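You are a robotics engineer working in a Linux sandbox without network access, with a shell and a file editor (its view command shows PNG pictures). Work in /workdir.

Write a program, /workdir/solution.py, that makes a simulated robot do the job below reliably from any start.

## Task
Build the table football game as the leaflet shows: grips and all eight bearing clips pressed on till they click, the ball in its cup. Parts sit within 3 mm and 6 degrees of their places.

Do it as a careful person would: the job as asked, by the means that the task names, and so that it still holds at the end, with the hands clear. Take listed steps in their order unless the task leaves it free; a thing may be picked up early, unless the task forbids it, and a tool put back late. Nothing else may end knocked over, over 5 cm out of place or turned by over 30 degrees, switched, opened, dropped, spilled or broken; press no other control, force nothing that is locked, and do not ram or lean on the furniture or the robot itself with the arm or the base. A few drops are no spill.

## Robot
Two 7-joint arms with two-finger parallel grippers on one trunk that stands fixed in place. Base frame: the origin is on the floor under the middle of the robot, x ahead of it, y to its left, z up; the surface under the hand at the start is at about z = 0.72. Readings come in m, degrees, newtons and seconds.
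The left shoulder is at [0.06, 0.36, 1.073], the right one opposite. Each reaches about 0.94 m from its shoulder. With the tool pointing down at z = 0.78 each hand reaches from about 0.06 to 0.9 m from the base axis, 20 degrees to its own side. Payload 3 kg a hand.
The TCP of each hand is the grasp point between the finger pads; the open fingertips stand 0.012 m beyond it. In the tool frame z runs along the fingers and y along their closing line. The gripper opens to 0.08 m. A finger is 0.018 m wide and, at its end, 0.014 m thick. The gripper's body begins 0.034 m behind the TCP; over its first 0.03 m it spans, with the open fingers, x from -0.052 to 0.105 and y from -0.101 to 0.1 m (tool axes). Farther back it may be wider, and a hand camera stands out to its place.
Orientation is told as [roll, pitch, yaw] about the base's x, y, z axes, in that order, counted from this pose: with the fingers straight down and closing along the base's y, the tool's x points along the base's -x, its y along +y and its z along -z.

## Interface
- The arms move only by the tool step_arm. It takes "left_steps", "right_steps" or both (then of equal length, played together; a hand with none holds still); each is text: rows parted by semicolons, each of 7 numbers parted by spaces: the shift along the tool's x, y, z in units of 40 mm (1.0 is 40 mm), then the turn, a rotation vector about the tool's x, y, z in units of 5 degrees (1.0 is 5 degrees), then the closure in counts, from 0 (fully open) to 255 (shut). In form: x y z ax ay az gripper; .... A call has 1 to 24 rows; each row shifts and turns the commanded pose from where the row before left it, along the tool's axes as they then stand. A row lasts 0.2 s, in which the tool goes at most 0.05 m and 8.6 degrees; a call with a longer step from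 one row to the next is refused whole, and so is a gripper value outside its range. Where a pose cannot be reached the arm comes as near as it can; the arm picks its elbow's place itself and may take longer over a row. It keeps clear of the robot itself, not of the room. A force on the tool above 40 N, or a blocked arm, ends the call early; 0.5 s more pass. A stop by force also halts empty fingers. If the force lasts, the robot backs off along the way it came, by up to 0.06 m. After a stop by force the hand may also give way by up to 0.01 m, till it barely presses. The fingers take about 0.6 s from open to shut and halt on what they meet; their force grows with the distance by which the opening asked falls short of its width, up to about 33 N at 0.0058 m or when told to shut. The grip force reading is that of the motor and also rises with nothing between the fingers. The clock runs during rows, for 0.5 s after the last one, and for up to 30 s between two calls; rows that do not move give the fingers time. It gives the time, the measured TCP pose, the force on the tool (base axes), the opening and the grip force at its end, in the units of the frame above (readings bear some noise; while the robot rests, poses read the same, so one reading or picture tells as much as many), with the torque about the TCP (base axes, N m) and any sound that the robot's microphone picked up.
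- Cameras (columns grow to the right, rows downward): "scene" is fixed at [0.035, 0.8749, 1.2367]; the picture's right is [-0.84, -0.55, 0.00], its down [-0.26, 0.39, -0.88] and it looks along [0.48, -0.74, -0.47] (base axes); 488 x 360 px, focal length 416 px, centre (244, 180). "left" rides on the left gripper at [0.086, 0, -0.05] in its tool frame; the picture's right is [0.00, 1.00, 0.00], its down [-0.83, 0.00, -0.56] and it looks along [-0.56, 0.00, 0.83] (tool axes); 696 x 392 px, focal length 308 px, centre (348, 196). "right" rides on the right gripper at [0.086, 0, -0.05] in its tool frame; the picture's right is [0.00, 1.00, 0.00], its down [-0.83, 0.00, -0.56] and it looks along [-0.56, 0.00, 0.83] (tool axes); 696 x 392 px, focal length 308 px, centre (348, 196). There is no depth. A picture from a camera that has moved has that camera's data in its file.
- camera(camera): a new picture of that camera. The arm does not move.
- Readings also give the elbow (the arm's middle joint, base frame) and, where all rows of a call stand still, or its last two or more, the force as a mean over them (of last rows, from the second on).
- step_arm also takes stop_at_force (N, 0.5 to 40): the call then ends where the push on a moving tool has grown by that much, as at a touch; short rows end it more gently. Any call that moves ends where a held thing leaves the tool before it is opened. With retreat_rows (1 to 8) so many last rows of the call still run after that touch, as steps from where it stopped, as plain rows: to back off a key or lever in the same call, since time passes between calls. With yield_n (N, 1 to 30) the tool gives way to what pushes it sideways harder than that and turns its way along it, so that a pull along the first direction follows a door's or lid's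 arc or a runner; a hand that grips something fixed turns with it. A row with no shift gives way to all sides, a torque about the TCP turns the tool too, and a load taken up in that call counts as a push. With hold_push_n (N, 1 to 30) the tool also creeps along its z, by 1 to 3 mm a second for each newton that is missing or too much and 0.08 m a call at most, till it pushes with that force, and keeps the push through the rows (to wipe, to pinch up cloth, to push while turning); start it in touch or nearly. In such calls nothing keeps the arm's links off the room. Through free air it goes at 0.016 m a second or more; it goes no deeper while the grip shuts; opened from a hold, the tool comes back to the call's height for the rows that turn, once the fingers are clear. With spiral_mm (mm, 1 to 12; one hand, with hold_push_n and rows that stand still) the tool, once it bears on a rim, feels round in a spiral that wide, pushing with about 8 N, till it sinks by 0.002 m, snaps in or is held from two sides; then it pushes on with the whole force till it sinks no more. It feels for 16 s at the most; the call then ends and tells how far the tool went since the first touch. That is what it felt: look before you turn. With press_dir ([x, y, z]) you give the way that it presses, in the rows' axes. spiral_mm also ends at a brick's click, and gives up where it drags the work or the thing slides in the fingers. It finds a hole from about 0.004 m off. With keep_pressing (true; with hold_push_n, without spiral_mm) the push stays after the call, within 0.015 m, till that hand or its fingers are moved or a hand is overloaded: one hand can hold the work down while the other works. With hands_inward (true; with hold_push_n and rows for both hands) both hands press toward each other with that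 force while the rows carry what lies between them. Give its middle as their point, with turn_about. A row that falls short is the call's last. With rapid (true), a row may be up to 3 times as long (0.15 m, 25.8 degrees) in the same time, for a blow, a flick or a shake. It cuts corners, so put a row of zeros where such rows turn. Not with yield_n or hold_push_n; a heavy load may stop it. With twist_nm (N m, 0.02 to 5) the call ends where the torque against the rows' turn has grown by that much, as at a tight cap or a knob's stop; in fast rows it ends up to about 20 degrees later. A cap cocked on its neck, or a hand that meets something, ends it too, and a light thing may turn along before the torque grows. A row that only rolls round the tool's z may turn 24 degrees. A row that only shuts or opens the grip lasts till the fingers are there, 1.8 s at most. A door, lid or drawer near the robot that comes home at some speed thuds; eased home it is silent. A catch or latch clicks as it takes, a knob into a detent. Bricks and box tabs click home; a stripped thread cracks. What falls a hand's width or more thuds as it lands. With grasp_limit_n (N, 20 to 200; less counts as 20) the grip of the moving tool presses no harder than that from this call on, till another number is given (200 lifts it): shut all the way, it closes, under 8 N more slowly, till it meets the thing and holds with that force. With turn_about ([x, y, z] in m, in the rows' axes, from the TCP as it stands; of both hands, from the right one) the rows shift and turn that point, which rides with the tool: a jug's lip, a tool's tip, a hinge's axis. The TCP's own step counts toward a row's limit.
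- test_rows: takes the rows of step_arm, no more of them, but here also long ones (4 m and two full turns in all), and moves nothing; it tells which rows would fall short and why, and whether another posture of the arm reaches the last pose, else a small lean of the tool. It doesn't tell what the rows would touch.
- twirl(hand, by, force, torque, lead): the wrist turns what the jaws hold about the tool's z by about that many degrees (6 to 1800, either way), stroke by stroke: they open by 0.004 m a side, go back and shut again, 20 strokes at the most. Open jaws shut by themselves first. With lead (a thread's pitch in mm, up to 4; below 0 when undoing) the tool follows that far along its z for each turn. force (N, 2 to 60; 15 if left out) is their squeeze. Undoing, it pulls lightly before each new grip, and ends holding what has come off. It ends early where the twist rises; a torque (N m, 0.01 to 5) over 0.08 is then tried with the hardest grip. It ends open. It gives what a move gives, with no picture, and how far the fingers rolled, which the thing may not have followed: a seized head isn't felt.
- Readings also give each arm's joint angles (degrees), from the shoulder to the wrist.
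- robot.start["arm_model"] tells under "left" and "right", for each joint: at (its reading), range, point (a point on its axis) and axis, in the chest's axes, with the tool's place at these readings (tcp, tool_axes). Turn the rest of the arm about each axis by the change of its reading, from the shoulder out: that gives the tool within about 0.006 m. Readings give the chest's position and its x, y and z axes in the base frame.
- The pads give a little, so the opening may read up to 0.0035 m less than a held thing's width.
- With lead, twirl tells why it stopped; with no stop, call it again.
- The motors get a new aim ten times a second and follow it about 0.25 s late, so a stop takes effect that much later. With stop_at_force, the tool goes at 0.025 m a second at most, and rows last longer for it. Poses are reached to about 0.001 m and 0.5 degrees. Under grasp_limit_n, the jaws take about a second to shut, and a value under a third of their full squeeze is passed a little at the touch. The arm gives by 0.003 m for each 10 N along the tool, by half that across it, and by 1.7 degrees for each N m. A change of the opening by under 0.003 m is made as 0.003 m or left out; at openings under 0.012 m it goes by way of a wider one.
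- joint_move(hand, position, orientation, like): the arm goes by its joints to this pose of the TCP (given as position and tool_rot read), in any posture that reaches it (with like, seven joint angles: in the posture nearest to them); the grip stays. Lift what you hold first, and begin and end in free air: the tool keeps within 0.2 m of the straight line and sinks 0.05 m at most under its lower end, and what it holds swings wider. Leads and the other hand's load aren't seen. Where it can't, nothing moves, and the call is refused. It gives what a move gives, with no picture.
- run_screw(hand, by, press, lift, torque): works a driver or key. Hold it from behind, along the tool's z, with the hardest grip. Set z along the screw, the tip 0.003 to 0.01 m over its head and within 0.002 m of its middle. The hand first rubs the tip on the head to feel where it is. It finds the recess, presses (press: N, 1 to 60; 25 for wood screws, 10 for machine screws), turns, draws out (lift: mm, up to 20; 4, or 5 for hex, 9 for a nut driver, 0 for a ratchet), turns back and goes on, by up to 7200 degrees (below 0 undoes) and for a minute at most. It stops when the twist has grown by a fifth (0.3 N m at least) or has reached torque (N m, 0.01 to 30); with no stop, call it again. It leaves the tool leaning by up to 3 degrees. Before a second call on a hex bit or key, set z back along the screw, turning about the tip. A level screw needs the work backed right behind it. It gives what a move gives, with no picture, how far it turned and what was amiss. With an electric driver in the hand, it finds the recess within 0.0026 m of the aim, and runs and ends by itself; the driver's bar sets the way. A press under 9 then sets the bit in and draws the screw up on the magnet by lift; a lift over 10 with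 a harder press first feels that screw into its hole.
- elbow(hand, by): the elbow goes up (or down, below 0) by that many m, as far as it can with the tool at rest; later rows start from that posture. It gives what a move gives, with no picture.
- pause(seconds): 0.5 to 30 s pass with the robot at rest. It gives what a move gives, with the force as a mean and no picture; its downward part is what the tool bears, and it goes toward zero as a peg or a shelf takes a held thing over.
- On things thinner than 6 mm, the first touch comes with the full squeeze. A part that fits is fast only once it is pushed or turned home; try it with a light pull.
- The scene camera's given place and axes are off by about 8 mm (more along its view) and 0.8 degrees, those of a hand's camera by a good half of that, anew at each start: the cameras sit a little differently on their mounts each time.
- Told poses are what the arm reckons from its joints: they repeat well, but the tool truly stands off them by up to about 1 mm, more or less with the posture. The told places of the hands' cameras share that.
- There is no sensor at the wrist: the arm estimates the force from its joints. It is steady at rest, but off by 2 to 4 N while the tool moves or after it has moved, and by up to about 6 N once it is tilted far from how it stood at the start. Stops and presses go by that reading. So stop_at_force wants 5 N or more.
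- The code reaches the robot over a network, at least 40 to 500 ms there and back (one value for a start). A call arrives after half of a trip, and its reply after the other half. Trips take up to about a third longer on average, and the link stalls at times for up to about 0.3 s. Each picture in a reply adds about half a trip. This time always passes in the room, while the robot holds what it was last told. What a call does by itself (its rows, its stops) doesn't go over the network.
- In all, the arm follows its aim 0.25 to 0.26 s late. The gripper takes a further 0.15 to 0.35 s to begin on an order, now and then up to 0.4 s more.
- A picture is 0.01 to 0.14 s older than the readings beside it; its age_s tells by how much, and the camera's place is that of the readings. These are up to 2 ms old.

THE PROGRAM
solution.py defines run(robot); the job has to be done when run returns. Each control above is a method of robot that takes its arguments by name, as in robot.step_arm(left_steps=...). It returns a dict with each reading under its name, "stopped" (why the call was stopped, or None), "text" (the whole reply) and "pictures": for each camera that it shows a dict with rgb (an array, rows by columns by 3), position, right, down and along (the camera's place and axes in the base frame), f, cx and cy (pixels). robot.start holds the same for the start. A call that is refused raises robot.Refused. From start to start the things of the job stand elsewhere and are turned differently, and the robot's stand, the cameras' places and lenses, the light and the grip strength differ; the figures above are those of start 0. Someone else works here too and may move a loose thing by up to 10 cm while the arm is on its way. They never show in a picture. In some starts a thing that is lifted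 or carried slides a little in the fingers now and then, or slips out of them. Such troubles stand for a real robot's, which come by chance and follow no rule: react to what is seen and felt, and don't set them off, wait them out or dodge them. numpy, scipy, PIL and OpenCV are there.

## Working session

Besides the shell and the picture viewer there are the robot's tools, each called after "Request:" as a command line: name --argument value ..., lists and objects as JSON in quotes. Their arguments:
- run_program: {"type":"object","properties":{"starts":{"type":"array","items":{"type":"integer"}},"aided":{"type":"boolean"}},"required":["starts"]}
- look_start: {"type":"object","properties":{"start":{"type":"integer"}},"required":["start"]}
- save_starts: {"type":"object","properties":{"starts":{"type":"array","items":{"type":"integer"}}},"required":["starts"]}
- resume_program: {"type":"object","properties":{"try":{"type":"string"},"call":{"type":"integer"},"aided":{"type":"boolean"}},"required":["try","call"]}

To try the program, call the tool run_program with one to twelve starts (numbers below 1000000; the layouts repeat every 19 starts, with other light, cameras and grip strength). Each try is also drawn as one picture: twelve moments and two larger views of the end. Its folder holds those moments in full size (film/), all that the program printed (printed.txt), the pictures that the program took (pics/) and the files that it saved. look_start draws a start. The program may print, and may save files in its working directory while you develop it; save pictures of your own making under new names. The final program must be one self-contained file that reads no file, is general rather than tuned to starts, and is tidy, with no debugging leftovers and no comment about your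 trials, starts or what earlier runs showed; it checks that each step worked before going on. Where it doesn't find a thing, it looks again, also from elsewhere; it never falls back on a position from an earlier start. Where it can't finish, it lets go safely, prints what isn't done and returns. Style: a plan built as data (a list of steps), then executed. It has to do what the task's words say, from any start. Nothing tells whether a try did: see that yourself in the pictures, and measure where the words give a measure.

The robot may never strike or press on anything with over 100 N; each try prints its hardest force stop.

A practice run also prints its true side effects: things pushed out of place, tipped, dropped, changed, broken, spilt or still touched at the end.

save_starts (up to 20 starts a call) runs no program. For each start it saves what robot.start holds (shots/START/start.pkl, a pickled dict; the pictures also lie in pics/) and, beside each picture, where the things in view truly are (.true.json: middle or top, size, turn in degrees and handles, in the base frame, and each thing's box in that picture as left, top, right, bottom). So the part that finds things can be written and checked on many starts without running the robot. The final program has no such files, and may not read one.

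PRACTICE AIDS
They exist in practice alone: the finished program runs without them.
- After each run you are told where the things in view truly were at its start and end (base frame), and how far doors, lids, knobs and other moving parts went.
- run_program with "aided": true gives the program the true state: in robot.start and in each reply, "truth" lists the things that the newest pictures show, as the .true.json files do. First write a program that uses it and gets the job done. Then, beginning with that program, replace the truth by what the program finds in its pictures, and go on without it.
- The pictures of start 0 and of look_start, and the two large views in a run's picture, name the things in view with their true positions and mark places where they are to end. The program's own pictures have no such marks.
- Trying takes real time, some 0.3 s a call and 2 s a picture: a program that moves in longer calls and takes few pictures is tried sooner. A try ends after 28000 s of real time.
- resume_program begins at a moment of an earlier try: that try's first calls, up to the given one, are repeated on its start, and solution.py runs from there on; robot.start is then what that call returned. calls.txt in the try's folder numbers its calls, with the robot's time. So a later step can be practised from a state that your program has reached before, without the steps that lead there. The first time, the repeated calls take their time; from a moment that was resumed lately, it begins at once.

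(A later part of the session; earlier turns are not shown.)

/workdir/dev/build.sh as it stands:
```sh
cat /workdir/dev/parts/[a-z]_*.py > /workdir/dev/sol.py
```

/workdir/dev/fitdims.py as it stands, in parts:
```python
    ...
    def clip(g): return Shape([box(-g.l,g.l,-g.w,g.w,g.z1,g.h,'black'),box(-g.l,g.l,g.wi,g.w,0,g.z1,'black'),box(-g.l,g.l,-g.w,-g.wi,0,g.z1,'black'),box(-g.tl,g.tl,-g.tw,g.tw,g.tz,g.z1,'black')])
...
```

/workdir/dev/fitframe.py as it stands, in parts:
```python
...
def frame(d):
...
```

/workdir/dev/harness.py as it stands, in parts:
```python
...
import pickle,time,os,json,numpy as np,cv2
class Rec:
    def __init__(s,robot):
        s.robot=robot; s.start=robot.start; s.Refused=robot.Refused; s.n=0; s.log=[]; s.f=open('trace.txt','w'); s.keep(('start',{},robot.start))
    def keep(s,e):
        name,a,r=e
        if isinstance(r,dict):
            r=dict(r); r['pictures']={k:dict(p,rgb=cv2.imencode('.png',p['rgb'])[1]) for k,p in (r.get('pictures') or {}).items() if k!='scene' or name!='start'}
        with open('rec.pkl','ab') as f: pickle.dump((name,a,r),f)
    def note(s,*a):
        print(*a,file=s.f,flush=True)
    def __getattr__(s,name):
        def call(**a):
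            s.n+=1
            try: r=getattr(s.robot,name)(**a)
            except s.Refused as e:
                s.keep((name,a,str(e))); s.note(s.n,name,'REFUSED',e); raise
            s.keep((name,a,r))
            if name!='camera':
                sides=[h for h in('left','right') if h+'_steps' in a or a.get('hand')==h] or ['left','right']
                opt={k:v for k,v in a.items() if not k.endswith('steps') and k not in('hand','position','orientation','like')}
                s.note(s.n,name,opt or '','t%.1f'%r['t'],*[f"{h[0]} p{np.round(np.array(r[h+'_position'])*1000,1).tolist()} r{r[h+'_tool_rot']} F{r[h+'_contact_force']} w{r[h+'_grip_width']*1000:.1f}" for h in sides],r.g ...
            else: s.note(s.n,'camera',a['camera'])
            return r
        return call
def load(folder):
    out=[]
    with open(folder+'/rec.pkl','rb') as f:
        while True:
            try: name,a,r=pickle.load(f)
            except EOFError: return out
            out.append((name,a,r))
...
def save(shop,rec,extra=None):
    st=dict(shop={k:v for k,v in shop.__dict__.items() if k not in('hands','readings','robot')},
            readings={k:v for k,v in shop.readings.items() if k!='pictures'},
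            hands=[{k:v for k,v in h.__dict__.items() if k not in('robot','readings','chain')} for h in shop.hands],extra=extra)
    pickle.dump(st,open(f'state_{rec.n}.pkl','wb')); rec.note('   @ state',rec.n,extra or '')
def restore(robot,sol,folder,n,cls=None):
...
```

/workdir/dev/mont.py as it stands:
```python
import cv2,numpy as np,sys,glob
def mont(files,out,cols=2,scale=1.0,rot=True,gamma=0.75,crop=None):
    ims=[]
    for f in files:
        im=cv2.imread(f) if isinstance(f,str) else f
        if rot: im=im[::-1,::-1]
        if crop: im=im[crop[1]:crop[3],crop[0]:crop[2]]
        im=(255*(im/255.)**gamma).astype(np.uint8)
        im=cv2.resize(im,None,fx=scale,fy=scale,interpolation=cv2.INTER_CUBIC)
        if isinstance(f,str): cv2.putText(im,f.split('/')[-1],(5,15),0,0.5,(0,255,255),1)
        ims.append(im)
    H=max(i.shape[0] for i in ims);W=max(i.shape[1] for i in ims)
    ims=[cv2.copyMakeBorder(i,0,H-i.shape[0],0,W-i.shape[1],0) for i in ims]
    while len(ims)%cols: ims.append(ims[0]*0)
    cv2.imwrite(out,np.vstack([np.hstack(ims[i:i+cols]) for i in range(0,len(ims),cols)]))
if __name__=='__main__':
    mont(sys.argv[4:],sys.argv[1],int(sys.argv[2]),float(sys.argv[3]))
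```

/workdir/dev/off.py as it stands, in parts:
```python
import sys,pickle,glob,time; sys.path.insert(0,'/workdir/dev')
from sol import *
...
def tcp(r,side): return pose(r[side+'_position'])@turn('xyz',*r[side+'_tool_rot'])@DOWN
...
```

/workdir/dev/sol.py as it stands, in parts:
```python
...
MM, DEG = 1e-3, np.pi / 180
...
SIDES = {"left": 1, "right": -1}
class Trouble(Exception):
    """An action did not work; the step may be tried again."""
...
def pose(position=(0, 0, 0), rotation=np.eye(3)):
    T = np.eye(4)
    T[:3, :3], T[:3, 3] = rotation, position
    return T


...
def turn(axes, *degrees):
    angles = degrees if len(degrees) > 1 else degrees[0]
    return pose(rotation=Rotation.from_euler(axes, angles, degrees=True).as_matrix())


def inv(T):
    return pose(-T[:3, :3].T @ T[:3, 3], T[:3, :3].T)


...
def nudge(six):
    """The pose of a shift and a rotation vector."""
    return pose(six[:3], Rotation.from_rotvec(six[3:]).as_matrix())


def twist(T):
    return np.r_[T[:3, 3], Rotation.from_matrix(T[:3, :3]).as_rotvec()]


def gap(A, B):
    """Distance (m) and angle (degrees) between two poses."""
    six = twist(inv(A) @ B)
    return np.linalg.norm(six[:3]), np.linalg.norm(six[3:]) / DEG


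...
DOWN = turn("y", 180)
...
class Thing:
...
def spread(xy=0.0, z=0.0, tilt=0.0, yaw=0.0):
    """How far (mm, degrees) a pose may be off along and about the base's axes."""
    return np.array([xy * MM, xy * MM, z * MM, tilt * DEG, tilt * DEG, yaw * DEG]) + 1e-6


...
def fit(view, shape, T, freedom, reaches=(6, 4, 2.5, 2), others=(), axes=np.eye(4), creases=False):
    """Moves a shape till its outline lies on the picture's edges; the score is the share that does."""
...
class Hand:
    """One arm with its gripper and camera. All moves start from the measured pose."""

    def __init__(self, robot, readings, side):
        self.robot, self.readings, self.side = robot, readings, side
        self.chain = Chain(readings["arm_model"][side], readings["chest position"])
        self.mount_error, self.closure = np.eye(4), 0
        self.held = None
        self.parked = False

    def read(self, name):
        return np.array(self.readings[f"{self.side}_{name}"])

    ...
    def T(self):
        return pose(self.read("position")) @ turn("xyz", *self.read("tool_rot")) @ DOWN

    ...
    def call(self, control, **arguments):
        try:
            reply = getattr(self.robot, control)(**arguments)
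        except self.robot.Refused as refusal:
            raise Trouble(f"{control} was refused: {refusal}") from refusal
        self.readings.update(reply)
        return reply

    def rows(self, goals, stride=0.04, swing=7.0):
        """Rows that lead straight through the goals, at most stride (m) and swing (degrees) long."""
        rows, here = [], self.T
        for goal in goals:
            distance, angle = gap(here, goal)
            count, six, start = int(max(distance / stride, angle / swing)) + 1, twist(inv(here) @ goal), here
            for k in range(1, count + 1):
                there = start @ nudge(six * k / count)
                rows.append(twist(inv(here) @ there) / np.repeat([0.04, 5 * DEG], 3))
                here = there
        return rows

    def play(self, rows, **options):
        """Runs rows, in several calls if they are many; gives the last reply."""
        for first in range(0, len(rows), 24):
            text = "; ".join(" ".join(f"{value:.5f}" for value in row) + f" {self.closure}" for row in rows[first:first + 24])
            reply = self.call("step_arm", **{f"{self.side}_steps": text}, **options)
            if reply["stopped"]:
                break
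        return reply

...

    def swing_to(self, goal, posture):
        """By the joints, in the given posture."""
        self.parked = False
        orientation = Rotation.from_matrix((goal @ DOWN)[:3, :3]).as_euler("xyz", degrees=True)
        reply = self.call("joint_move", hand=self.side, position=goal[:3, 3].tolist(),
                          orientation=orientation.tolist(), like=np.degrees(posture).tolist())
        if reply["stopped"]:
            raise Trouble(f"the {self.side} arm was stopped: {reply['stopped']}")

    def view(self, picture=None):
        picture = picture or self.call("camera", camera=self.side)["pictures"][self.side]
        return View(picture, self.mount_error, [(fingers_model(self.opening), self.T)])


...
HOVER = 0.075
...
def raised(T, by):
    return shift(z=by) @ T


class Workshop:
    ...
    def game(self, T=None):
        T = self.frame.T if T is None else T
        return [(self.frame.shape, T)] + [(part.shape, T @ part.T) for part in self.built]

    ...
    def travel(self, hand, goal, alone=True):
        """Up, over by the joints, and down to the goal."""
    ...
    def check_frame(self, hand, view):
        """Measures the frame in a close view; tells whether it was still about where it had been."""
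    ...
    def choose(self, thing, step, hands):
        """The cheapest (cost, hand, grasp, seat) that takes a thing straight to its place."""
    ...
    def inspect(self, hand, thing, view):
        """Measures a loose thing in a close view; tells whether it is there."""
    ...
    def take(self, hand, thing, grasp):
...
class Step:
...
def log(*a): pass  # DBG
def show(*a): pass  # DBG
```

Request:
run_program --starts '[0,7]' --aided true

```text
start 0: the program ran to its end; ended at 131 s after 85 calls; force stops 0; side effects: none; picture: runs/012_start0/film.png
truly, at the start (base frame, m): table football frame middle [0.498, 0.045, 0.763], turned -91.0 degrees; keeper rod middle [0.54, -0.338, 0.763], turned 90.0 degrees; striker rod middle [0.6, -0.338, 0.763], turned -90.0 degrees; red goal middle [0.587, -0.155, 0.744], turned 88.0 degrees; striker rod middle [0.54, 0.358, 0.763], turned 90.0 degrees; keeper rod middle [0.6, 0.358, 0.763], turned -90.0 degrees; blue goal middle [0.391, 0.344, 0.744], turned 151.0 degrees; game ball middle [0.695, 0.374, 0.73], turned 124.0 degrees; rod grip middle [0.448, -0.315, 0.73], turned 137.0 degrees; rod grip middle [0.32, -0.267, 0.73], turned 157.0 degrees; bearing clip middle [0.428, -0.203, 0.729], turned -38.0 degrees; bearing clip middle [0.482, -0.132, 0.729], turned 164.0 degrees; bearing clip middle [0.396, -0.283, 0.729], turned -104.0 degrees; bearing clip middle [0.488, -0.389, 0.729], turned -61.0 degrees; rod grip middle [0.453, 0.271, 0.73], turned -61.0 degrees; rod grip middle [0.427, 0.448, 0.73], turned -55.0 degrees
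truly, at the end (base frame, m): table football frame middle [0.498, 0.045, 0.763], turned -91.0 degrees; keeper rod middle [0.54, -0.338, 0.763], turned 90.0 degrees; striker rod middle [0.6, -0.338, 0.763], turned -90.0 degrees; red goal middle [0.346, 0.044, 0.757], turned 89.0 degrees; striker rod middle [0.54, 0.358, 0.763], turned 90.0 degrees; keeper rod middle [0.6, 0.358, 0.763], turned -90.0 degrees; blue goal middle [0.651, 0.038, 0.757], turned -91.0 degrees; game ball middle [0.695, 0.374, 0.73], turned 124.0 degrees; rod grip middle [0.448, -0.315, 0.73], turned 137.0 degrees; rod grip middle [0.32, -0.267, 0.73], turned 157.0 degrees; bearing clip middle [0.428, -0.203, 0.729], turned -38.0 degrees; bearing clip middle [0.396, -0.283, 0.729], turned -104.0 degrees; bearing clip middle [0.488, -0.389, 0.729], turned -61.0 degrees; rod grip middle [0.453, 0.271, 0.73], turned -61.0 degrees; rod grip middle [0.427, 0.448, 0.73], turned -55.0 degrees; bearing clip middle [0.673, 0.22, 0.729], turned 23.0 degrees
t: 93.6
left_position: [0.4, 0.5201, 1.0394]
left_tool_rot: [-0.1, 0.1, -0.1]
left_contact_force: [-0.2, 0.9, -0.5]
left_torque: [-0.24, 0.07, 0.12]
left_grip_width: 0.0799
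left_finger_force: 0.1
left_joint angles: [-16.9, -28.6, -8.1, 151.9, -4.6, 56.7, -21.6]
left_elbow: [-0.0191, 0.3478, 1.3898]

t: 128.6
left_position: [0.4, 0.5201, 1.0394]
left_tool_rot: [-0.1, 0.1, -0.1]
left_contact_force: [-1.1, 1.3, -0.5]
left_torque: [-0.38, -0.05, 0.07]
left_grip_width: 0.0799
left_finger_force: 0.0
left_joint angles: [-16.9, -28.6, -8.1, 151.9, -4.6, 56.7, -21.6]
left_elbow: [-0.0187, 0.3481, 1.3898

start 7: the program ran to its end; ended at 132 s after 87 calls; force stops 0; side effects: none; picture: runs/012_start7/film.png
truly, at the start (base frame, m): table football frame middle [0.62, 0.064, 0.763], turned -90.0 degrees; keeper rod middle [0.69, -0.288, 0.763], turned 90.0 degrees; striker rod middle [0.75, -0.288, 0.763], turned -90.0 degrees; red goal middle [0.548, -0.154, 0.744], turned 155.0 degrees; striker rod middle [0.69, 0.408, 0.763], turned 90.0 degrees; keeper rod middle [0.75, 0.408, 0.763], turned -90.0 degrees; blue goal middle [0.606, 0.28, 0.744], turned -41.0 degrees; game ball middle [0.518, 0.298, 0.73], turned -121.0 degrees; rod grip middle [0.613, -0.252, 0.73], turned 128.0 degrees; rod grip middle [0.526, -0.295, 0.73], turned 174.0 degrees; bearing clip middle [0.583, -0.074, 0.729], turned -14.0 degrees; bearing clip middle [0.48, -0.225, 0.729], turned 143.0 degrees; bearing clip middle [0.455, -0.28, 0.729], turned -124.0 degrees; bearing clip middle [0.64, -0.405, 0.729], turned 48.0 degrees; rod grip middle [0.527, 0.395, 0.73], turned -45.0 degrees; rod grip middle [0.466, 0.368, 0.73], turned -32.0 degrees
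truly, at the end (base frame, m): table football frame middle [0.62, 0.064, 0.763], turned -90.0 degrees; keeper rod middle [0.69, -0.288, 0.763], turned 90.0 degrees; striker rod middle [0.75, -0.288, 0.763], turned -90.0 degrees; red goal middle [0.468, 0.061, 0.758], turned 90.0 degrees; striker rod middle [0.69, 0.408, 0.763], turned 90.0 degrees; keeper rod middle [0.75, 0.408, 0.763], turned -90.0 degrees; blue goal middle [0.771, 0.06, 0.757], turned -90.0 degrees; game ball middle [0.518, 0.298, 0.73], turned -121.0 degrees; rod grip middle [0.613, -0.252, 0.73], turned 128.0 degrees; rod grip middle [0.526, -0.295, 0.73], turned 174.0 degrees; bearing clip middle [0.583, -0.074, 0.729], turned -14.0 degrees; bearing clip middle [0.48, -0.225, 0.729], turned 143.0 degrees; bearing clip middle [0.455, -0.28, 0.729], turned -124.0 degrees; bearing clip middle [0.64, -0.405, 0.729], turned 48.0 degrees; rod grip middle [0.527, 0.395, 0.73], turned -45.0 degrees; rod grip middle [0.466, 0.368, 0.73], turned -32.0 degrees
t: 97.3
left_position: [0.4002, 0.5195, 1.04]
left_tool_rot: [0.0, 0.0, 0.0]
left_contact_force: [-0.5, -1.0, 0.1]
left_torque: [-0.01, 0.12, -0.04]
left_grip_width: 0.0799
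left_finger_force: 0.1
left_joint angles: [-17.3, -28.7, -7.6, 151.9, -4.3, 56.7, -21.6]
left_elbow: [-0.0191, 0.3469, 1.389]
r
t: 128.9
left_position: [0.7799, 0.0607, 0.7884]
left_tool_rot: [0.0, 0.1, 0.1]
left_contact_force: [-1.1, -1.3, 0.0]
left_torque: [0.07, -0.03, 0.13]
left_grip_width: 0.0576
left_finger_force: 35.6
left_joint angles: [20.7, 65.9, 3.3, 55.8, -3.5, 58.5, 24.0]
left_elbow: [0.36, 0.2418, 1.1269]
right
```

```bash
cd /workdir && cat > dev/tr.sh <<'E'
# usage: tr.sh folder from [to]
awk -v a=$2 -v b=${3:-99999} '/^[0-9]/{n=$1} n>=a && n<=b' /workdir/runs/$1*/trace.txt | sed 's/step_arm/s/; s/joint_move/J/; s/, /,/g; s/stop_at_force/saf/' | cut -c1-${4:-200}
E
sh dev/tr.sh 012_start0 41; ls runs/012_start0/*.jpg
```

```text
41 J  t73.7 r p[579.0,-153.0,870.1] r[-0.1,0.0,-2.8] F[0.8,-0.8,0.3] w79.9 
42 s  t74.9 r p[578.9,-152.7,846.3] r[0.0,0.0,-2.8] F[0.1,0.1,0.7] w79.9 
43 camera right
   # inspect goal 0.81 1759.479 [-0.23,-1.48,-0.47,0.0,0.0,3.02]
44 s  t76.5 r p[578.4,-153.9,819.8] r[0.0,0.0,-2.3] F[0.1,-0.1,1.0] w70.0 
45 s {'saf': 7} t79.0 r p[578.7,-154.1,771.1] r[0.0,0.0,-2.8] F[0.7,0.9,1.7] w70.0 
46 s  t80.7 r p[578.7,-154.2,771.2] r[0.0,0.0,-2.8] F[0.7,0.8,1.8] w57.4 
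   # held [-0.11,0.01,-0.67,0.0,-0.0,4.28] 0.0574
47 s  t82.1 r p[578.8,-153.9,821.4] r[0.0,0.0,-2.8] F[-0.9,-0.5,-2.1] w57.4 
48 camera right
49 s  t83.3 r p[578.9,-154.3,893.9] r[-0.1,0.1,-2.8] F[-0.2,-0.7,-0.5] w57.4 
50 J  t84.9 r p[336.3,44.5,895.4] r[-0.1,0.0,-0.9] F[0.8,-1.2,-2.2] w57.4 
51 s  t86.1 r p[337.8,44.7,859.4] r[-0.1,0.0,-1.4] F[1.1,-0.9,-0.4] w57.4 
52 camera right
   # frame 0.77 756 [0.4998,-0.5121,-0.243,1.0018,0.4374,-0.4461]
53 s  t87.7 r p[337.9,43.5,842.0] r[0.3,0.2,-0.9] F[1.6,-1.3,0.4] w57.4 
54 camera right
   # frame 0.76 796 [0.02,-0.1593,0.2568,0.9523,0.2995,-0.5836]
   # goal [337.66,43.9,784.67]
55 s  t89.3 r p[337.1,44.3,840.3] r[-0.1,-0.1,-1.4] F[1.0,-2.2,-1.0] w57.4 
   @ state 55 ('right',array([[ 1.   , 0.   , 0.   ,-0.152],
       [ 0.   , 1.   , 0.   , 0.   ],
       [ 0.   , 0.   , 1.   , 0.013],
       [ 0.   , 0.   , 0.   , 1.   ]]),array([[ 1.   , 0.02 , 0.   , 0.498],
       [-0.02 , 1.   ,-0.001, 0.041],
       [-0.   , 0.001, 1.   , 0.72 ],
       [ 0.   , 0.   , 0.   , 1.   ]]))
56 s {'saf': 6} t91.6 r p[337.8,43.7,797.2] r[-0.1,-0.1,-1.4] F[1.3,1.0,1.1] w57.4 
57 camera right
58 s {'saf': 6} t93.6 r p[338.6,44.7,787.2] r[0.2,0.2,-0.9] F[1.3,-0.3,0.2] w57.4 stopped in row 6 (right hand): the force on the tool changed by as much as was asked; the commanded pose now lies on t
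59 camera right
60 s  t94.9 r p[338.1,44.3,787.2] r[0.3,0.2,-0.9] F[1.2,-0.6,0.4] w70.3 
61 s  t96.3 r p[337.3,43.0,864.3] r[0.0,-0.3,-1.3] F[-0.7,-1.0,-1.4] w70.3 
62 camera right
   # placed 0.3772 [0.59,-0.68,-0.01,3.74,4.62,0.55]
   @ state 62 
   # choose 0.7519 right [-0.008,-0.0,0.047]
63 s  t98.1 r p[337.2,43.3,869.9] r[0.0,-0.3,-1.3] F[0.2,0.2,-1.6] w79.9 
64 J  t104.4 r p[386.4,338.6,870.3] r[-0.1,0.0,-119.5] F[1.1,-1.4,-1.7] w79.9 
65 s  t105.6 r p[387.2,338.2,841.6] r[-0.1,0.0,-119.6] F[0.4,-1.6,-0.3] w79.9 
66 camera right
   # inspect goal 0.90 5552.631 [-1.08,-0.63,0.03,-0.0,-0.0,4.1]
67 s  t107.2 r p[385.9,337.3,817.2] r[0.4,-0.1,-119.1] F[1.3,-0.2,1.3] w70.0 
68 s {'saf': 7} t109.7 r p[386.6,337.0,767.0] r[-0.1,0.1,-119.1] F[0.9,-1.2,1.5] w70.0 
69 s  t111.4 r p[386.5,336.8,766.5] r[-0.1,0.1,-119.5] F[-0.5,-1.3,0.6] w57.8 
   # held [0.31,0.12,0.52,-1.74,1.75,3.75] 0.0578
70 s  t112.8 r p[387.1,337.4,817.1] r[-0.1,0.1,-119.5] F[0.1,0.0,-1.5] w57.8 
71 camera right
72 s  t114.0 r p[386.9,336.8,868.9] r[0.0,0.0,-119.5] F[-0.1,-0.2,-0.3] w57.8 
73 J  t119.7 r p[659.0,37.7,869.6] r[0.2,0.0,-0.8] F[-0.1,-0.2,-0.6] w57.8 
74 s  t120.8 r p[658.5,36.9,854.4] r[-0.3,-0.2,-1.3] F[-0.2,-0.6,-0.7] w57.8 
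75 camera right
   # frame 0.81 1254 [-0.35,1.48,0.53,0.71,1.74,-0.88]
76 s  t122.7 r p[658.2,38.8,836.3] r[0.1,0.1,-1.3] F[0.4,-1.2,-0.8] w57.8 
77 camera right
   # frame 0.78 1352 [-0.1,0.16,0.35,1.62,1.11,0.47]
   # goal [658.42,38.86,779.35]
78 s  t124.6 r p[658.1,38.8,835.4] r[0.1,0.1,-1.3] F[0.9,-0.9,0.0] w57.8 
   @ state 78 ('right',array([[-1.   ,-0.   , 0.   , 0.152],
       [ 0.   ,-1.   , 0.   ,-0.   ],
       [ 0.   , 0.   , 1.   , 0.013],
       [ 0.   , 0.   , 0.   , 1.   ]]),array([[ 1.   , 0.021, 0.001, 0.498],
       [-0.021, 1.   ,-0.002, 0.042],
       [-0.001, 0.002, 1.   , 0.72 ],
       [ 0.   , 0.   , 0.   , 1.   ]]))
79 s {'saf': 6} t127.0 r p[659.1,38.9,791.3] r[0.1,0.1,-1.3] F[0.0,-0.9,1.2] w57.8 
80 camera right
81 s {'saf': 6} t128.6 r p[659.1,39.1,787.5] r[0.0,0.1,-1.3] F[-0.5,-1.2,0.0] w57.8 stopped in row 4 (right hand): the force on the tool changed by as much as was asked; the commanded pose now lies on
82 camera right
83 s  t129.9 r p[659.1,39.1,787.5] r[0.1,0.1,-1.3] F[-0.5,-1.2,-0.4] w69.6 
84 s  t131.2 r p[658.0,38.8,859.2] r[0.1,0.1,-1.3] F[-0.2,-0.1,-0.5] w69.6 
85 camera right
   # placed 0.9699 [-0.61,0.65,-0.98,0.1,-5.5,5.38]
   @ state 85 
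runs/012_start0/v043_goal.jpg
runs/012_start0/v048_held.jpg
runs/012_start0/v052_frame.jpg
runs/012_start0/v054_frame.jpg
runs/012_start0/v062_placed.jpg
runs/012_start0/v066_goal.jpg
runs/012_start0/v071_held.jpg
runs/012_start0/v075_frame.jpg
runs/012_start0/v077_frame.jpg
runs/012_start0/v085_placed.jpg
```

```bash
cd /workdir && grep -E "^(58|81) " runs/012_start0/trace.txt | cut -c100-; grep -E "stopped" runs/012_start7/trace.txt; grep -E "# (goal|placed|held)" runs/012_start7/trace.txt; python dev/mont.py tmp/a.png 2 0.55 runs/012_start0/v0{48,54,62,71,77,85}*.jpg
```

```text
w57.4 stopped in row 6 (right hand): the force on the tool changed by as much as was asked; the commanded pose now lies on the row's line, as far along as the tool got
] w57.8 stopped in row 4 (right hand): the force on the tool changed by as much as was asked; the commanded pose now lies on the row's line, as far along as the tool got
58 step_arm {'stop_at_force': 6} t97.3 r p[460.4, 60.2, 782.7] r[0.3, 0.0, 0.4] F[-0.3, 1.0, 2.1] w58.0 stopped in row 3 (right hand): the force on the tool changed by as much as was asked; the commanded pose now lies on the row's line, as far along as the tool got
83 step_arm {'stop_at_force': 6} t128.9 l p[779.9, 60.7, 788.4] r[0.0, 0.1, 0.1] F[-1.1, -1.3, 0.0] w57.6 stopped in row 4 (left hand): the force on the tool changed by as much as was asked; the commanded pose now lies on the row's line, as far along as the tool got
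   # held [-0.83, -0.55, 0.45, -3.49, -1.75, -3.88] 0.058
   # goal [460.86, 60.44, 774.47]
   # placed 0.4286 [0.42, 0.19, -0.01, -7.16, 2.44, -0.78]
   # held [-0.32, -0.0, 0.1, 5.24, 1.74, 3.43] 0.0576
   # goal [779.55, 60.49, 779.76]
   # placed 0.8264 [0.39, -0.14, -0.59, -0.79, 8.22, 5.6]
```

View /workdir/tmp/a.png

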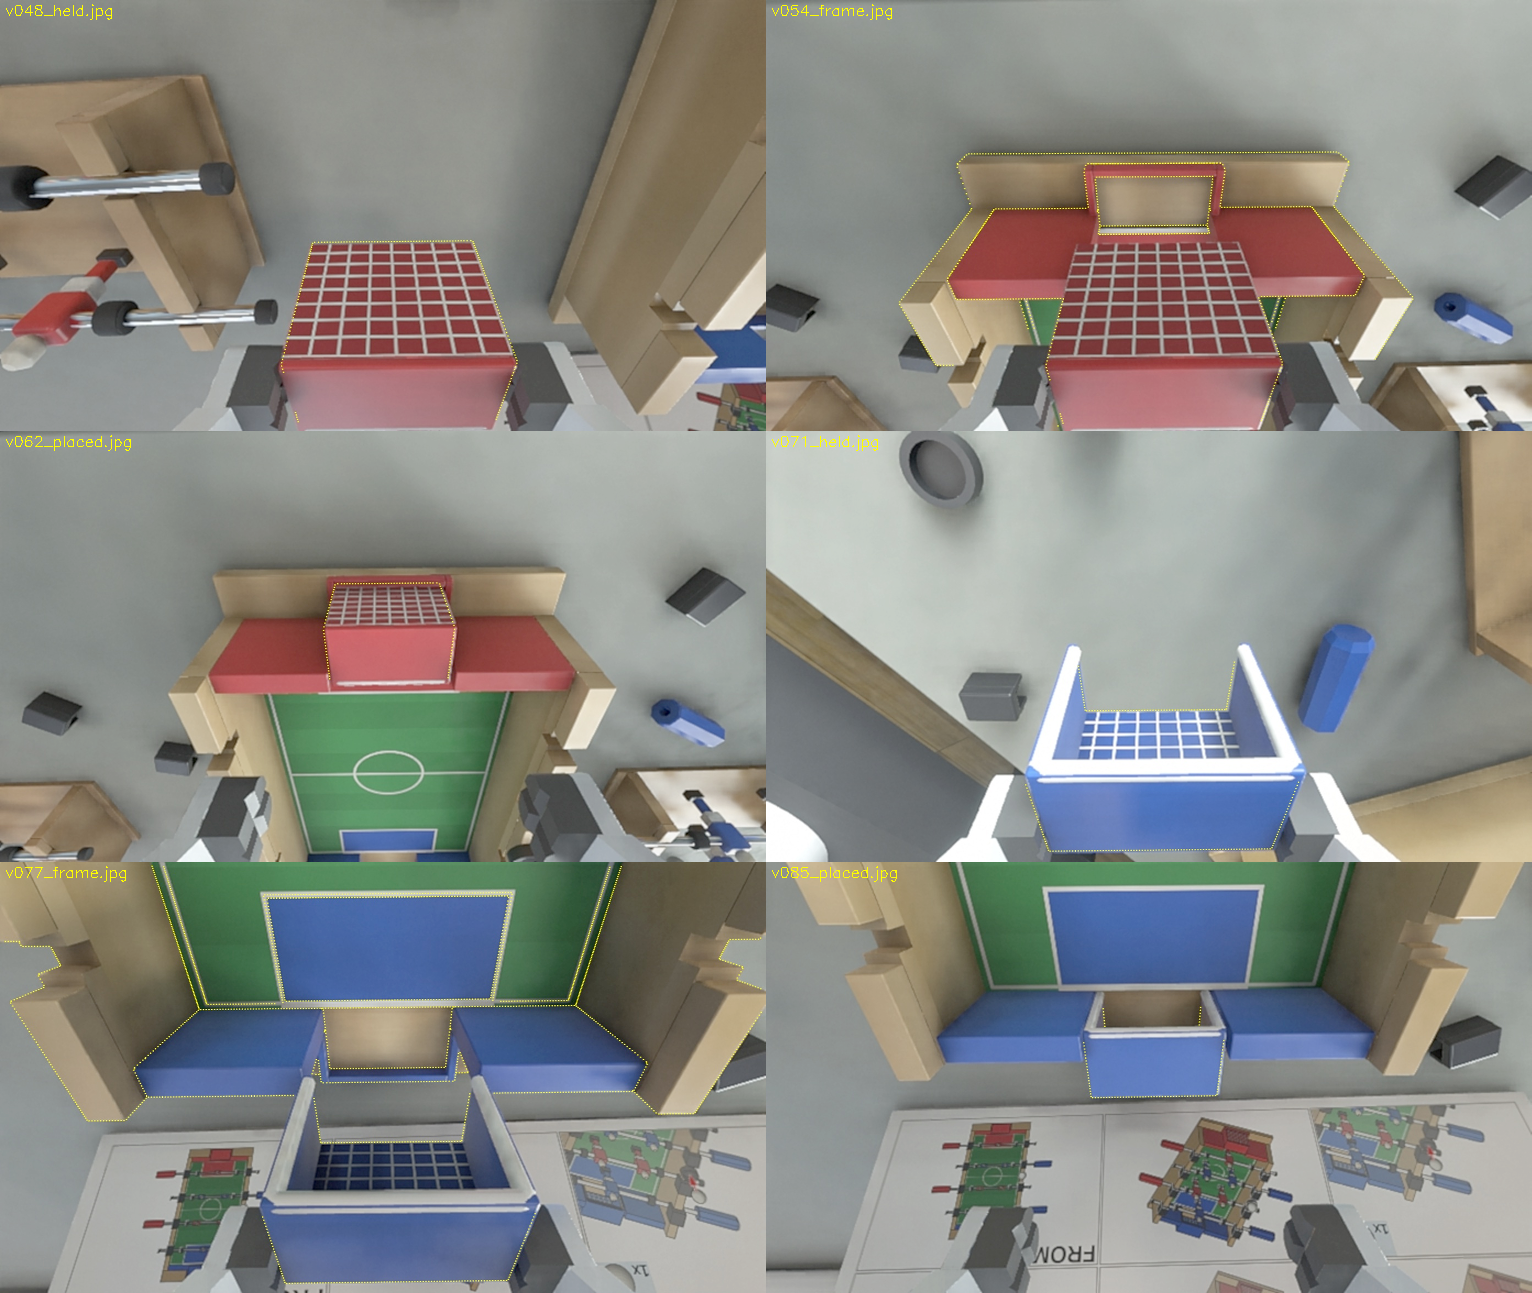

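```bash
cd /workdir && cat > dev/t_cmd.py <<'E'
import sys; sys.path.insert(0,'/workdir/dev')
from off import *
import harness
L=harness.load(glob.glob(f'/workdir/runs/{sys.argv[1]}*')[0]); a0=int(sys.argv[2]); a1=int(sys.argv[3])
cmd={s:tcp(L[0][2],s) for s in SIDES}; alt=dict(cmd)
for n,(name,a,r) in enumerate(L):
    if name=='joint_move':
        s=a['hand']; cmd[s]=pose(a['position'])@turn('xyz',*a['orientation'])@DOWN; alt[s]=tcp(r,s)
    elif name=='step_arm':
        s='left' if 'left_steps' in a else 'right'
        for row in a[s+'_steps'].split(';'):
            v=np.array(row.split(),float); d=nudge(v[:6]*np.repeat([0.04,5*DEG],3)); cmd[s]=cmd[s]@d; alt[s]=alt[s]@d
    else: continue
    M=tcp(r,s)
    def e(C): return np.r_[(M[:3,3]-C[:3,3])*1000,twist(M@inv(C))[3:]/DEG].round(1)
    if a0<=n<=a1: print(n,name[0],s[0],e(cmd[s]),e(alt[s]),'STOP' if r['stopped'] else '')
E
python dev/t_cmd.py 012_start0 25 90
```

```text
26 j r [-0.2  0.1 -0.3  0.2  0.1 -0.1] [0. 0. 0. 0. 0. 0.] 
27 s r [-0.3  0.2  0.4  0.3  0.1 -0.2] [-0.1  0.2  0.7  0.1 -0.  -0.1] 
29 j r [-0.1 -0.1 -0.  -0.  -0.3  0.1] [0. 0. 0. 0. 0. 0.] 
30 s r [-0.  -0.1  0.1  0.1  0.2  0.2] [ 0.1 -0.   0.1  0.1  0.5  0. ] 
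32 j r [ 0.5  0.  -0.  -0.2  0.1  0. ] [0. 0. 0. 0. 0. 0.] 
33 s r [-0.7  0.2 -0.  -0.3  0.1 -0.1] [-1.2  0.1 -0.  -0.1  0.  -0.1] 
35 j r [-0.1 -0.1  0.4 -0.2  0.1 -0.1] [0. 0. 0. 0. 0. 0.] 
36 s r [ 0.  -0.   0.5 -0.1 -0.2 -0.1] [ 0.1  0.1  0.2  0.1 -0.3  0.1] 
38 j r [ 0.1 -0.1 -0.2 -0.1  0.5  0.1] [0. 0. 0. 0. 0. 0.] 
39 s r [-0.2 -0.3 -0.5 -0.   0.1  0.2] [-0.2 -0.2 -0.2  0.1 -0.4  0.1] 
41 j r [ 0.1 -0.3  0.1 -0.1  0.  -0.1] [0. 0. 0. 0. 0. 0.] 
42 s r [ 0.1 -0.3  0.4 -0.1  0.  -0.1] [ 0.   0.   0.3 -0.  -0.  -0.1] 
44 s r [-0.1 -0.  -0.3 -0.1  0.   0.1] [-0.2  0.3 -0.4 -0.  -0.   0.2] 
45 s r [ 0.   0.   0.2 -0.1  0.  -0.1] [-0.1  0.5  0.1 -0.  -0.  -0.1] 
46 s r [ 0.  -0.1  0.3 -0.1  0.  -0.1] [-0.1  0.4  0.2 -0.  -0.  -0.1] 
47 s r [ 0.1  0.3  0.5 -0.1  0.  -0.1] [ 0.   0.7  0.4 -0.  -0.  -0.1] 
49 s r [ 0.2  0.  -0.6 -0.2  0.1 -0.1] [ 0.1  0.3 -0.7 -0.1  0.1 -0.1] 
50 j r [-0.8  0.   0.4 -0.1  0.   0.2] [0. 0. 0. 0. 0. 0.] 
51 s r [-0.2  0.2  0.  -0.2  0.  -0.1] [ 0.7  0.2 -0.4 -0.1  0.  -0.3] 
53 s r [ 0.1 -0.3  0.4  0.   0.2  0.2] [ 0.9 -0.3  0.   0.1  0.2 -0. ] 
55 s r [-0.5  0.1  0.1 -0.1  0.1 -0.1] [ 0.4  0.1 -0.3 -0.   0.1 -0.3] 
56 s r [-0.4 -0.2  0.6 -0.3 -0.1 -0.3] [ 0.5 -0.1  0.2 -0.2 -0.1 -0.5] 
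58 s r [ 0.6  0.5  6.1 -0.1  0.1 -0. ] [ 1.4  0.7  5.7 -0.   0.1 -0.2] STOP
60 s r [ 0.1  0.1  6.1 -0.   0.1 -0. ] [ 0.9  0.3  5.7  0.1  0.1 -0.2] 
61 s r [-0.1 -0.7  5.8 -0.1 -0.2 -0.1] [ 0.7 -0.7  5.4  0.  -0.2 -0.4] 
63 s r [-0.2 -0.4  5.7 -0.1 -0.2 -0.1] [ 0.6 -0.4  5.3  0.  -0.2 -0.4] 
64 j r [-0.1  0.1  0.3  0.   0.1  0. ] [0. 0. 0. 0. 0. 0.] 
65 s r [ 0.6 -0.2 -0.1  0.1  0.2 -0.1] [ 0.7 -0.3 -0.4  0.   0.1 -0.1] 
67 s r [-0.2 -0.   0.1 -0.2 -0.1  0.1] [ 0.  -0.2 -0.2 -0.2 -0.2  0.1] 
68 s r [-0.  -0.4  0.  -0.  -0.1  0.3] [ 0.2 -0.6 -0.3 -0.1 -0.2  0.3] 
69 s r [-0.1 -0.6 -0.5 -0.  -0.1 -0.1] [ 0.1 -0.8 -0.8 -0.1 -0.2 -0.1] 
70 s r [ 0.4  0.   0.1 -0.  -0.1 -0.1] [ 0.6 -0.1 -0.2 -0.1 -0.2 -0.1] 
72 s r [ 0.1 -0.5 -1.  -0.2 -0.1 -0.1] [ 0.2 -0.6 -1.3 -0.2 -0.2 -0.1] 
73 j r [ 0.2  0.3 -0.4  0.2 -0.   0.4] [0. 0. 0. 0. 0. 0.] 
74 s r [-0.1 -0.1 -0.2 -0.1 -0.2  0.2] [-0.3 -0.5  0.2 -0.3 -0.2 -0.1] 
76 s r [-0.4 -0.  -0.3 -0.  -0.2  0.2] [-0.6 -0.5  0.1 -0.2 -0.2 -0.2] 
78 s r [-0.7 -0.1 -0.3 -0.  -0.2  0.1] [-0.9 -0.5  0.1 -0.2 -0.2 -0.3] 
79 s r [ 0.1 -0.1 -0.3 -0.  -0.1 -0. ] [-0.1 -0.7  0.1 -0.2 -0.1 -0.4] 
81 s r [ 0.8  0.2 10.8 -0.1 -0.1 -0.1] [ 0.6 -0.5 11.2 -0.3 -0.1 -0.5] STOP
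83 s r [ 0.8  0.2 10.8 -0.  -0.1 -0.1] [ 0.6 -0.5 11.2 -0.2 -0.1 -0.5] 
84 s r [ 0.3  0.1 10.7 -0.  -0.1 -0.2] [ 0.1 -0.3 11.1 -0.2 -0.  -0.6] 
```

```bash
cd /workdir && python - <<'E'
p='/workdir/dev/parts/e_arm.py'
s=open(p).read()
a=s.index('    def rows(self, goals'); b=s.index('    def swing_to')
s=s[:a]+'''    def path(self, goals, stride=0.04, swing=7.0):
        """Poses that lead straight through the goals, at most stride (m) and swing (degrees) apart."""
        poses = []
        for start, goal in zip([self.aim, *goals], goals):
            distance, angle = gap(start, goal)
            count = int(max(distance / stride, angle / swing)) + 1
            poses += [start @ nudge(twist(inv(start) @ goal) * k / count) for k in range(1, count + 1)]
        return poses

    def play(self, poses, **options):
        """Runs one row for each pose, in several calls if they are many; gives the last reply."""
        for first in range(0, len(poses), 24):
            way = [self.aim, *poses[first:first + 24]]
            rows = [twist(inv(a) @ b) / np.repeat([0.04, 5 * DEG], 3) for a, b in zip(way, way[1:])]
            text = "; ".join(" ".join(f"{value:.5f}" for value in row) + f" {self.closure}" for row in rows)
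            reply = self.call("step_arm", **{f"{self.side}_steps": text}, **options)
            self.aim = way[-1]
            if reply["stopped"]:
                fine, here = [a @ nudge(twist(inv(a) @ b) * k) for a, b in zip(way, way[1:]) for k in np.linspace(0, 1, 200)], self.T
                self.aim = min(fine, key=lambda T: np.linalg.norm(T[:3, 3] - here[:3, 3]))
                break
        return reply

    def move(self, *goals, stride=0.04, settle=False):
        """Through free air."""
        self.parked = False
        reply = self.play(self.path(goals, stride) + [goals[-1]] * (2 if settle else 0))
        distance, angle = gap(self.T, goals[-1])
        if reply["stopped"] or distance > 0.012 or angle > 4:
            raise Trouble(f"the {self.side} hand fell short by {distance / MM:.0f} mm ({reply['stopped']})")

    def feel(self, goal, force, stride=0.02):
        """Slowly toward a goal; tells whether a touch ended it."""
        return bool(self.play(self.path([goal], stride), stop_at_force=force)["stopped"])

    def set_opening(self, opening, now=True):
        self.closure = int(np.clip(round(255 * (1 - opening / 0.08)), 0, 255))
        if now:
            self.play([self.aim])

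'''+s[b:]
s=s.replace('''        if reply["stopped"]:
            raise Trouble(f"the {self.side} arm was stopped''','''        self.aim = self.T if reply["stopped"] else goal
        if reply["stopped"]:
            raise Trouble(f"the {self.side} arm was stopped''')
s=s.replace("        self.held = None\n","        self.aim, self.held = self.T, None\n")
s=s.replace("All moves start from the measured pose.","aim is the pose that it was last told, T the measured one.")
open(p,'w').write(s)
p='/workdir/dev/harness.py'
s=open(p).read()
s=s.replace("r.get('stopped') or '',*[f'{k}={v}' for k,v in r.items() if 'sound' in k or 'heard' in k])","r.get('stopped') or '',*[f'{k}={v}' for k,v in r.items() if k not in KNOWN and not k.startswith(('left','right','chest'))])")
s=s.replace("class Rec:","KNOWN={'stopped','text','t','pictures','truth'}\nclass Rec:")
s=s.replace("rec.note('   @ state',rec.n,extra or '')","rec.note('   @ state',rec.n)")
open(p,'w').write(s)
E
sh dev/build.sh
cat > solution.py <<'E'
import sys; sys.path.insert(0,'/workdir/dev')
import sol,harness
from sol import *
def run(robot):
    shop,robot,_=harness.restore(robot,sol,'012_start0',85); log=sol.log
    for step in (Step('keeper','red'),Step('striker','red'),Step('keeper','blue'),Step('striker','blue')):
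        thing=max((t for t in shop.things if (t.kind,t.team)==(step.kind,step.team)),key=lambda t:t.score)
        cost,hand,grasp,seat=shop.choose(thing,step,shop.hands); log('choose',cost,hand.side,grasp.T[:3,3])
        hand.set_opening(0.06,now=False)
        shop.travel(hand,raised(thing.T@grasp.T,HOVER))
        shop.inspect(hand,thing,hand.view())
        shop.take(hand,thing,grasp)
        hand.move(raised(hand.aim,0.07),settle=True); v=hand.view(); sol.show(v,[(hand.held.shape,hand.T@hand.held.T)],'held')
        for k in range(2):
            shop.travel(hand,raised(shop.frame.T@seat@inv(hand.held.T),0.075))
            F=shop.check_frame(hand,hand.view())
            if F is not None: break
        hand.move(raised(F@seat@inv(hand.held.T),0.025),settle=True)
        v=hand.view(); F=shop.check_frame(hand,v)
        r=fit(v,hand.held.shape,hand.T@hand.held.T,spread(2,2,2,2),others=shop.game()); log('inhand',r.score,r.count,twist(inv(hand.T@hand.held.T)@r.T)*1000)
        goal=F@seat@inv(hand.held.T); log('goal',goal[:3,3]*1000)
        hand.move(raised(goal,0.022),settle=True)
        harness.save(shop,robot,(hand.side,seat,F))
        hand.feel(raised(goal,-0.003),6,0.003)
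        hand.view()
        hand.set_opening(0.02); hand.held=None
        hand.move(raised(goal,0.08),settle=True)
        v=hand.view(); r=fit(v,thing.shape,F@seat,spread(2,2,2,2),others=shop.game()); log('placed',r.score,twist(inv(F@seat)@r.T)*1000)
        sol.show(v,[(thing.shape,r.T)],'placed')
        shop.built.append(Thing(step.kind,step.team,seat))
        harness.save(shop,robot)
E
```

```text
(no output)
```

Request:
resume_program --try "012_start0" --call 85 --aided true

```text
start 0: the program ran to its end; ended at 240 s after 84 calls; force stops 0; side effects: none; picture: runs/013_start0/film.png
truly, at the start (base frame, m): table football frame middle [0.498, 0.045, 0.763], turned -91.0 degrees; keeper rod middle [0.54, -0.338, 0.763], turned 90.0 degrees; striker rod middle [0.6, -0.338, 0.763], turned -90.0 degrees; red goal middle [0.587, -0.155, 0.744], turned 88.0 degrees; striker rod middle [0.54, 0.358, 0.763], turned 90.0 degrees; keeper rod middle [0.6, 0.358, 0.763], turned -90.0 degrees; blue goal middle [0.391, 0.344, 0.744], turned 151.0 degrees; game ball middle [0.695, 0.374, 0.73], turned 124.0 degrees; rod grip middle [0.448, -0.315, 0.73], turned 137.0 degrees; rod grip middle [0.32, -0.267, 0.73], turned 157.0 degrees; bearing clip middle [0.428, -0.203, 0.729], turned -38.0 degrees; bearing clip middle [0.482, -0.132, 0.729], turned 164.0 degrees; bearing clip middle [0.396, -0.283, 0.729], turned -104.0 degrees; bearing clip middle [0.488, -0.389, 0.729], turned -61.0 degrees; rod grip middle [0.453, 0.271, 0.73], turned -61.0 degrees; rod grip middle [0.427, 0.448, 0.73], turned -55.0 degrees
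truly, at the end (base frame, m): table football frame middle [0.498, 0.045, 0.763], turned -91.0 degrees; keeper rod middle [0.397, 0.029, 0.771], turned 179.0 degrees; striker rod middle [0.534, 0.027, 0.771], turned -1.0 degrees; red goal middle [0.347, 0.044, 0.757], turned 89.0 degrees; striker rod middle [0.465, 0.055, 0.771], turned -1.0 degrees; keeper rod middle [0.599, 0.052, 0.771], turned -1.0 degrees; blue goal middle [0.651, 0.038, 0.757], turned -91.0 degrees; game ball middle [0.695, 0.374, 0.73], turned 124.0 degrees; rod grip middle [0.448, -0.315, 0.73], turned 137.0 degrees; rod grip middle [0.32, -0.267, 0.73], turned 157.0 degrees; bearing clip middle [0.428, -0.203, 0.729], turned -38.0 degrees; bearing clip middle [0.482, -0.132, 0.729], turned 164.0 degrees; bearing clip middle [0.396, -0.283, 0.729], turned -104.0 degrees; bearing clip middle [0.488, -0.389, 0.729], turned -61.0 degrees; rod grip middle [0.453, 0.271, 0.73], turned -61.0 degrees; rod grip middle [0.427, 0.448, 0.73], turned -55.0 degrees
```

```bash
cd /workdir && sh dev/tr.sh 013_start0 86 999 150 | grep -E "#|saf|@"; head -3 runs/013_start0/calls.txt; tail -1 runs/013_start0/calls.txt; ls runs/013_start0/*.jpg | xargs -n1 basename | tr '\n' ' '
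```

```text
   # inspect keeper 0.69 62.557495 [-0.9714,-0.6218,0.1224,0.0,-0.0,-0.0701]
91 s {'saf': 7} t142.0 r p[539.7,-347.5,779.9] r[-0.1,-0.1,90.0] F[0.0,-0.1,0.0] w21.5 
   # held [-0.35,-0.35,0.16,1.75,-1.74,-3.01] 0.0053
   # frame 0.80 1310 [0.02,-1.24,0.18,0.59,1.6,-0.69]
   # frame 0.89 1104 [0.03,-0.13,0.19,2.06,2.3,0.42]
   # inhand 0.7178 59 [0.04,1.02,-0.6,4.36,-2.36,-2.1]
   # goal [397.28,19.58,786.71]
   @ state 101
102 s {'saf': 6} t155.5 r p[397.5,19.9,786.4] r[0.2,-0.2,88.7] F[-0.8,-1.2,1.5] w5.3 stopped in row 9 (right hand): the force on the tool changed by a
   # placed 0.7017 [0.34,0.34,1.31,15.59,-85.79,-3.68]
   @ state 106
   # choose 0.0416 right [-0.0,0.006,0.005]
   # inspect striker 0.69 69.20862 [-0.43,-0.8,0.34,-0.0,0.0,-2.01]
111 s {'saf': 7} t166.4 r p[599.9,-330.0,779.8] r[0.1,0.1,89.9] F[1.8,0.5,0.6] w22.4 
   # held [-0.1,0.07,0.16,-1.75,1.74,-1.41] 0.0053
   # frame 0.68 1757 [-0.14,0.65,0.87,0.65,3.04,0.77]
   # frame 0.74 1402 [0.02,0.05,0.76,0.83,2.27,-0.79]
   # inhand 0.5562 233 [-0.62,0.96,1.16,2.02,95.95,-10.82]
   # goal [531.51,34.94,787.02]
   @ state 121
122 s {'saf': 6} t181.4 r p[531.9,34.9,786.4] r[0.0,0.0,88.7] F[0.2,-1.6,0.3] w5.3 stopped in row 9 (right hand): the force on the tool changed by as 
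   # placed 0.2975 [1.1,0.46,0.97,4.16,58.63,20.92]
   @ state 126
   # choose 0.0219 left [-0.0,0.023,0.005]
   # inspect keeper 0.68 27.835938 [0.6534,-0.2982,0.0887,0.0,-0.0,-1.128]
133 s {'saf': 7} t196.5 l p[600.4,367.3,779.5] r[-0.2,0.0,-90.0] F[-1.6,0.1,-1.3] w22.1 
   # held [0.33,0.25,0.32,-0.0,-3.49,1.5] 0.0053
   # frame 0.77 1170 [1.04,-0.37,0.28,-0.89,1.43,5.38]
   # frame 0.73 806 [0.3,-0.2,0.37,-3.07,-0.63,-0.18]
   # inhand 0.7353 57 [0.36,0.03,-0.48,2.02,5.36,-4.61]
   # goal [599.13,62.4,786.54]
   @ state 143
144 s {'saf': 6} t211.6 l p[598.9,62.0,786.7] r[0.0,-0.1,-91.1] F[-1.3,-0.2,1.1] w5.3 stopped in row 9 (left hand): the force on the tool changed by a
   # placed 0.7515 [0.8,-0.42,0.65,15.52,-10.21,-1.47]
   @ state 148
   # choose 0.0356 left [-0.0,0.006,0.005]
   # inspect striker 0.66 75.28601 [0.58,-0.08,-0.02,0.0,-0.0,1.26]
154 s {'saf': 7} t223.2 l p[540.6,351.1,779.7] r[0.0,0.0,-90.0] F[-2.3,-0.9,-0.1] w22.1 
   # held [-0.09,-0.11,0.13,0.0,-0.0,1.77] 0.0053
   # frame 0.66 1574 [-0.18,0.85,0.21,-0.47,1.71,-0.33]
   # frame 0.77 1181 [0.15,-0.16,0.13,0.53,1.55,0.11]
   # inhand 0.5258 238 [1.94,0.41,-0.07,9.04,-14.16,19.58]
   # goal [465.01,48.36,786.56]
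   @ state 164
165 s {'saf': 6} t236.6 l p[464.6,48.0,786.4] r[0.0,0.0,-90.9] F[-1.5,0.1,-0.7] w5.3 stopped in row 9 (left hand): the force on the tool changed by as
   # placed 0.717 [-0.43,-0.54,1.12,8.3,-72.8,-0.99]
   @ state 169
1 2.8 s joint_move
2 4.0 s step_arm
3 6.8 s joint_move
169 239.4 s camera
v089_keeper.jpg v094_held.jpg v098_frame.jpg v100_frame.jpg v106_placed.jpg v109_striker.jpg v114_held.jpg v118_frame.jpg v120_frame.jpg v126_placed.jpg v131_keeper.jpg v136_held.jpg v140_frame.jpg v142_frame.jpg v148_placed.jpg v152_striker.jpg v157_held.jpg v161_frame.jpg v163_frame.jpg v169_placed.jpg 
```

```bash
cd /workdir && python dev/mont.py tmp/a.png 2 0.55 runs/013_start0/v{089,100,106,120,126,169}*.jpg
```

```text
(no output)
```

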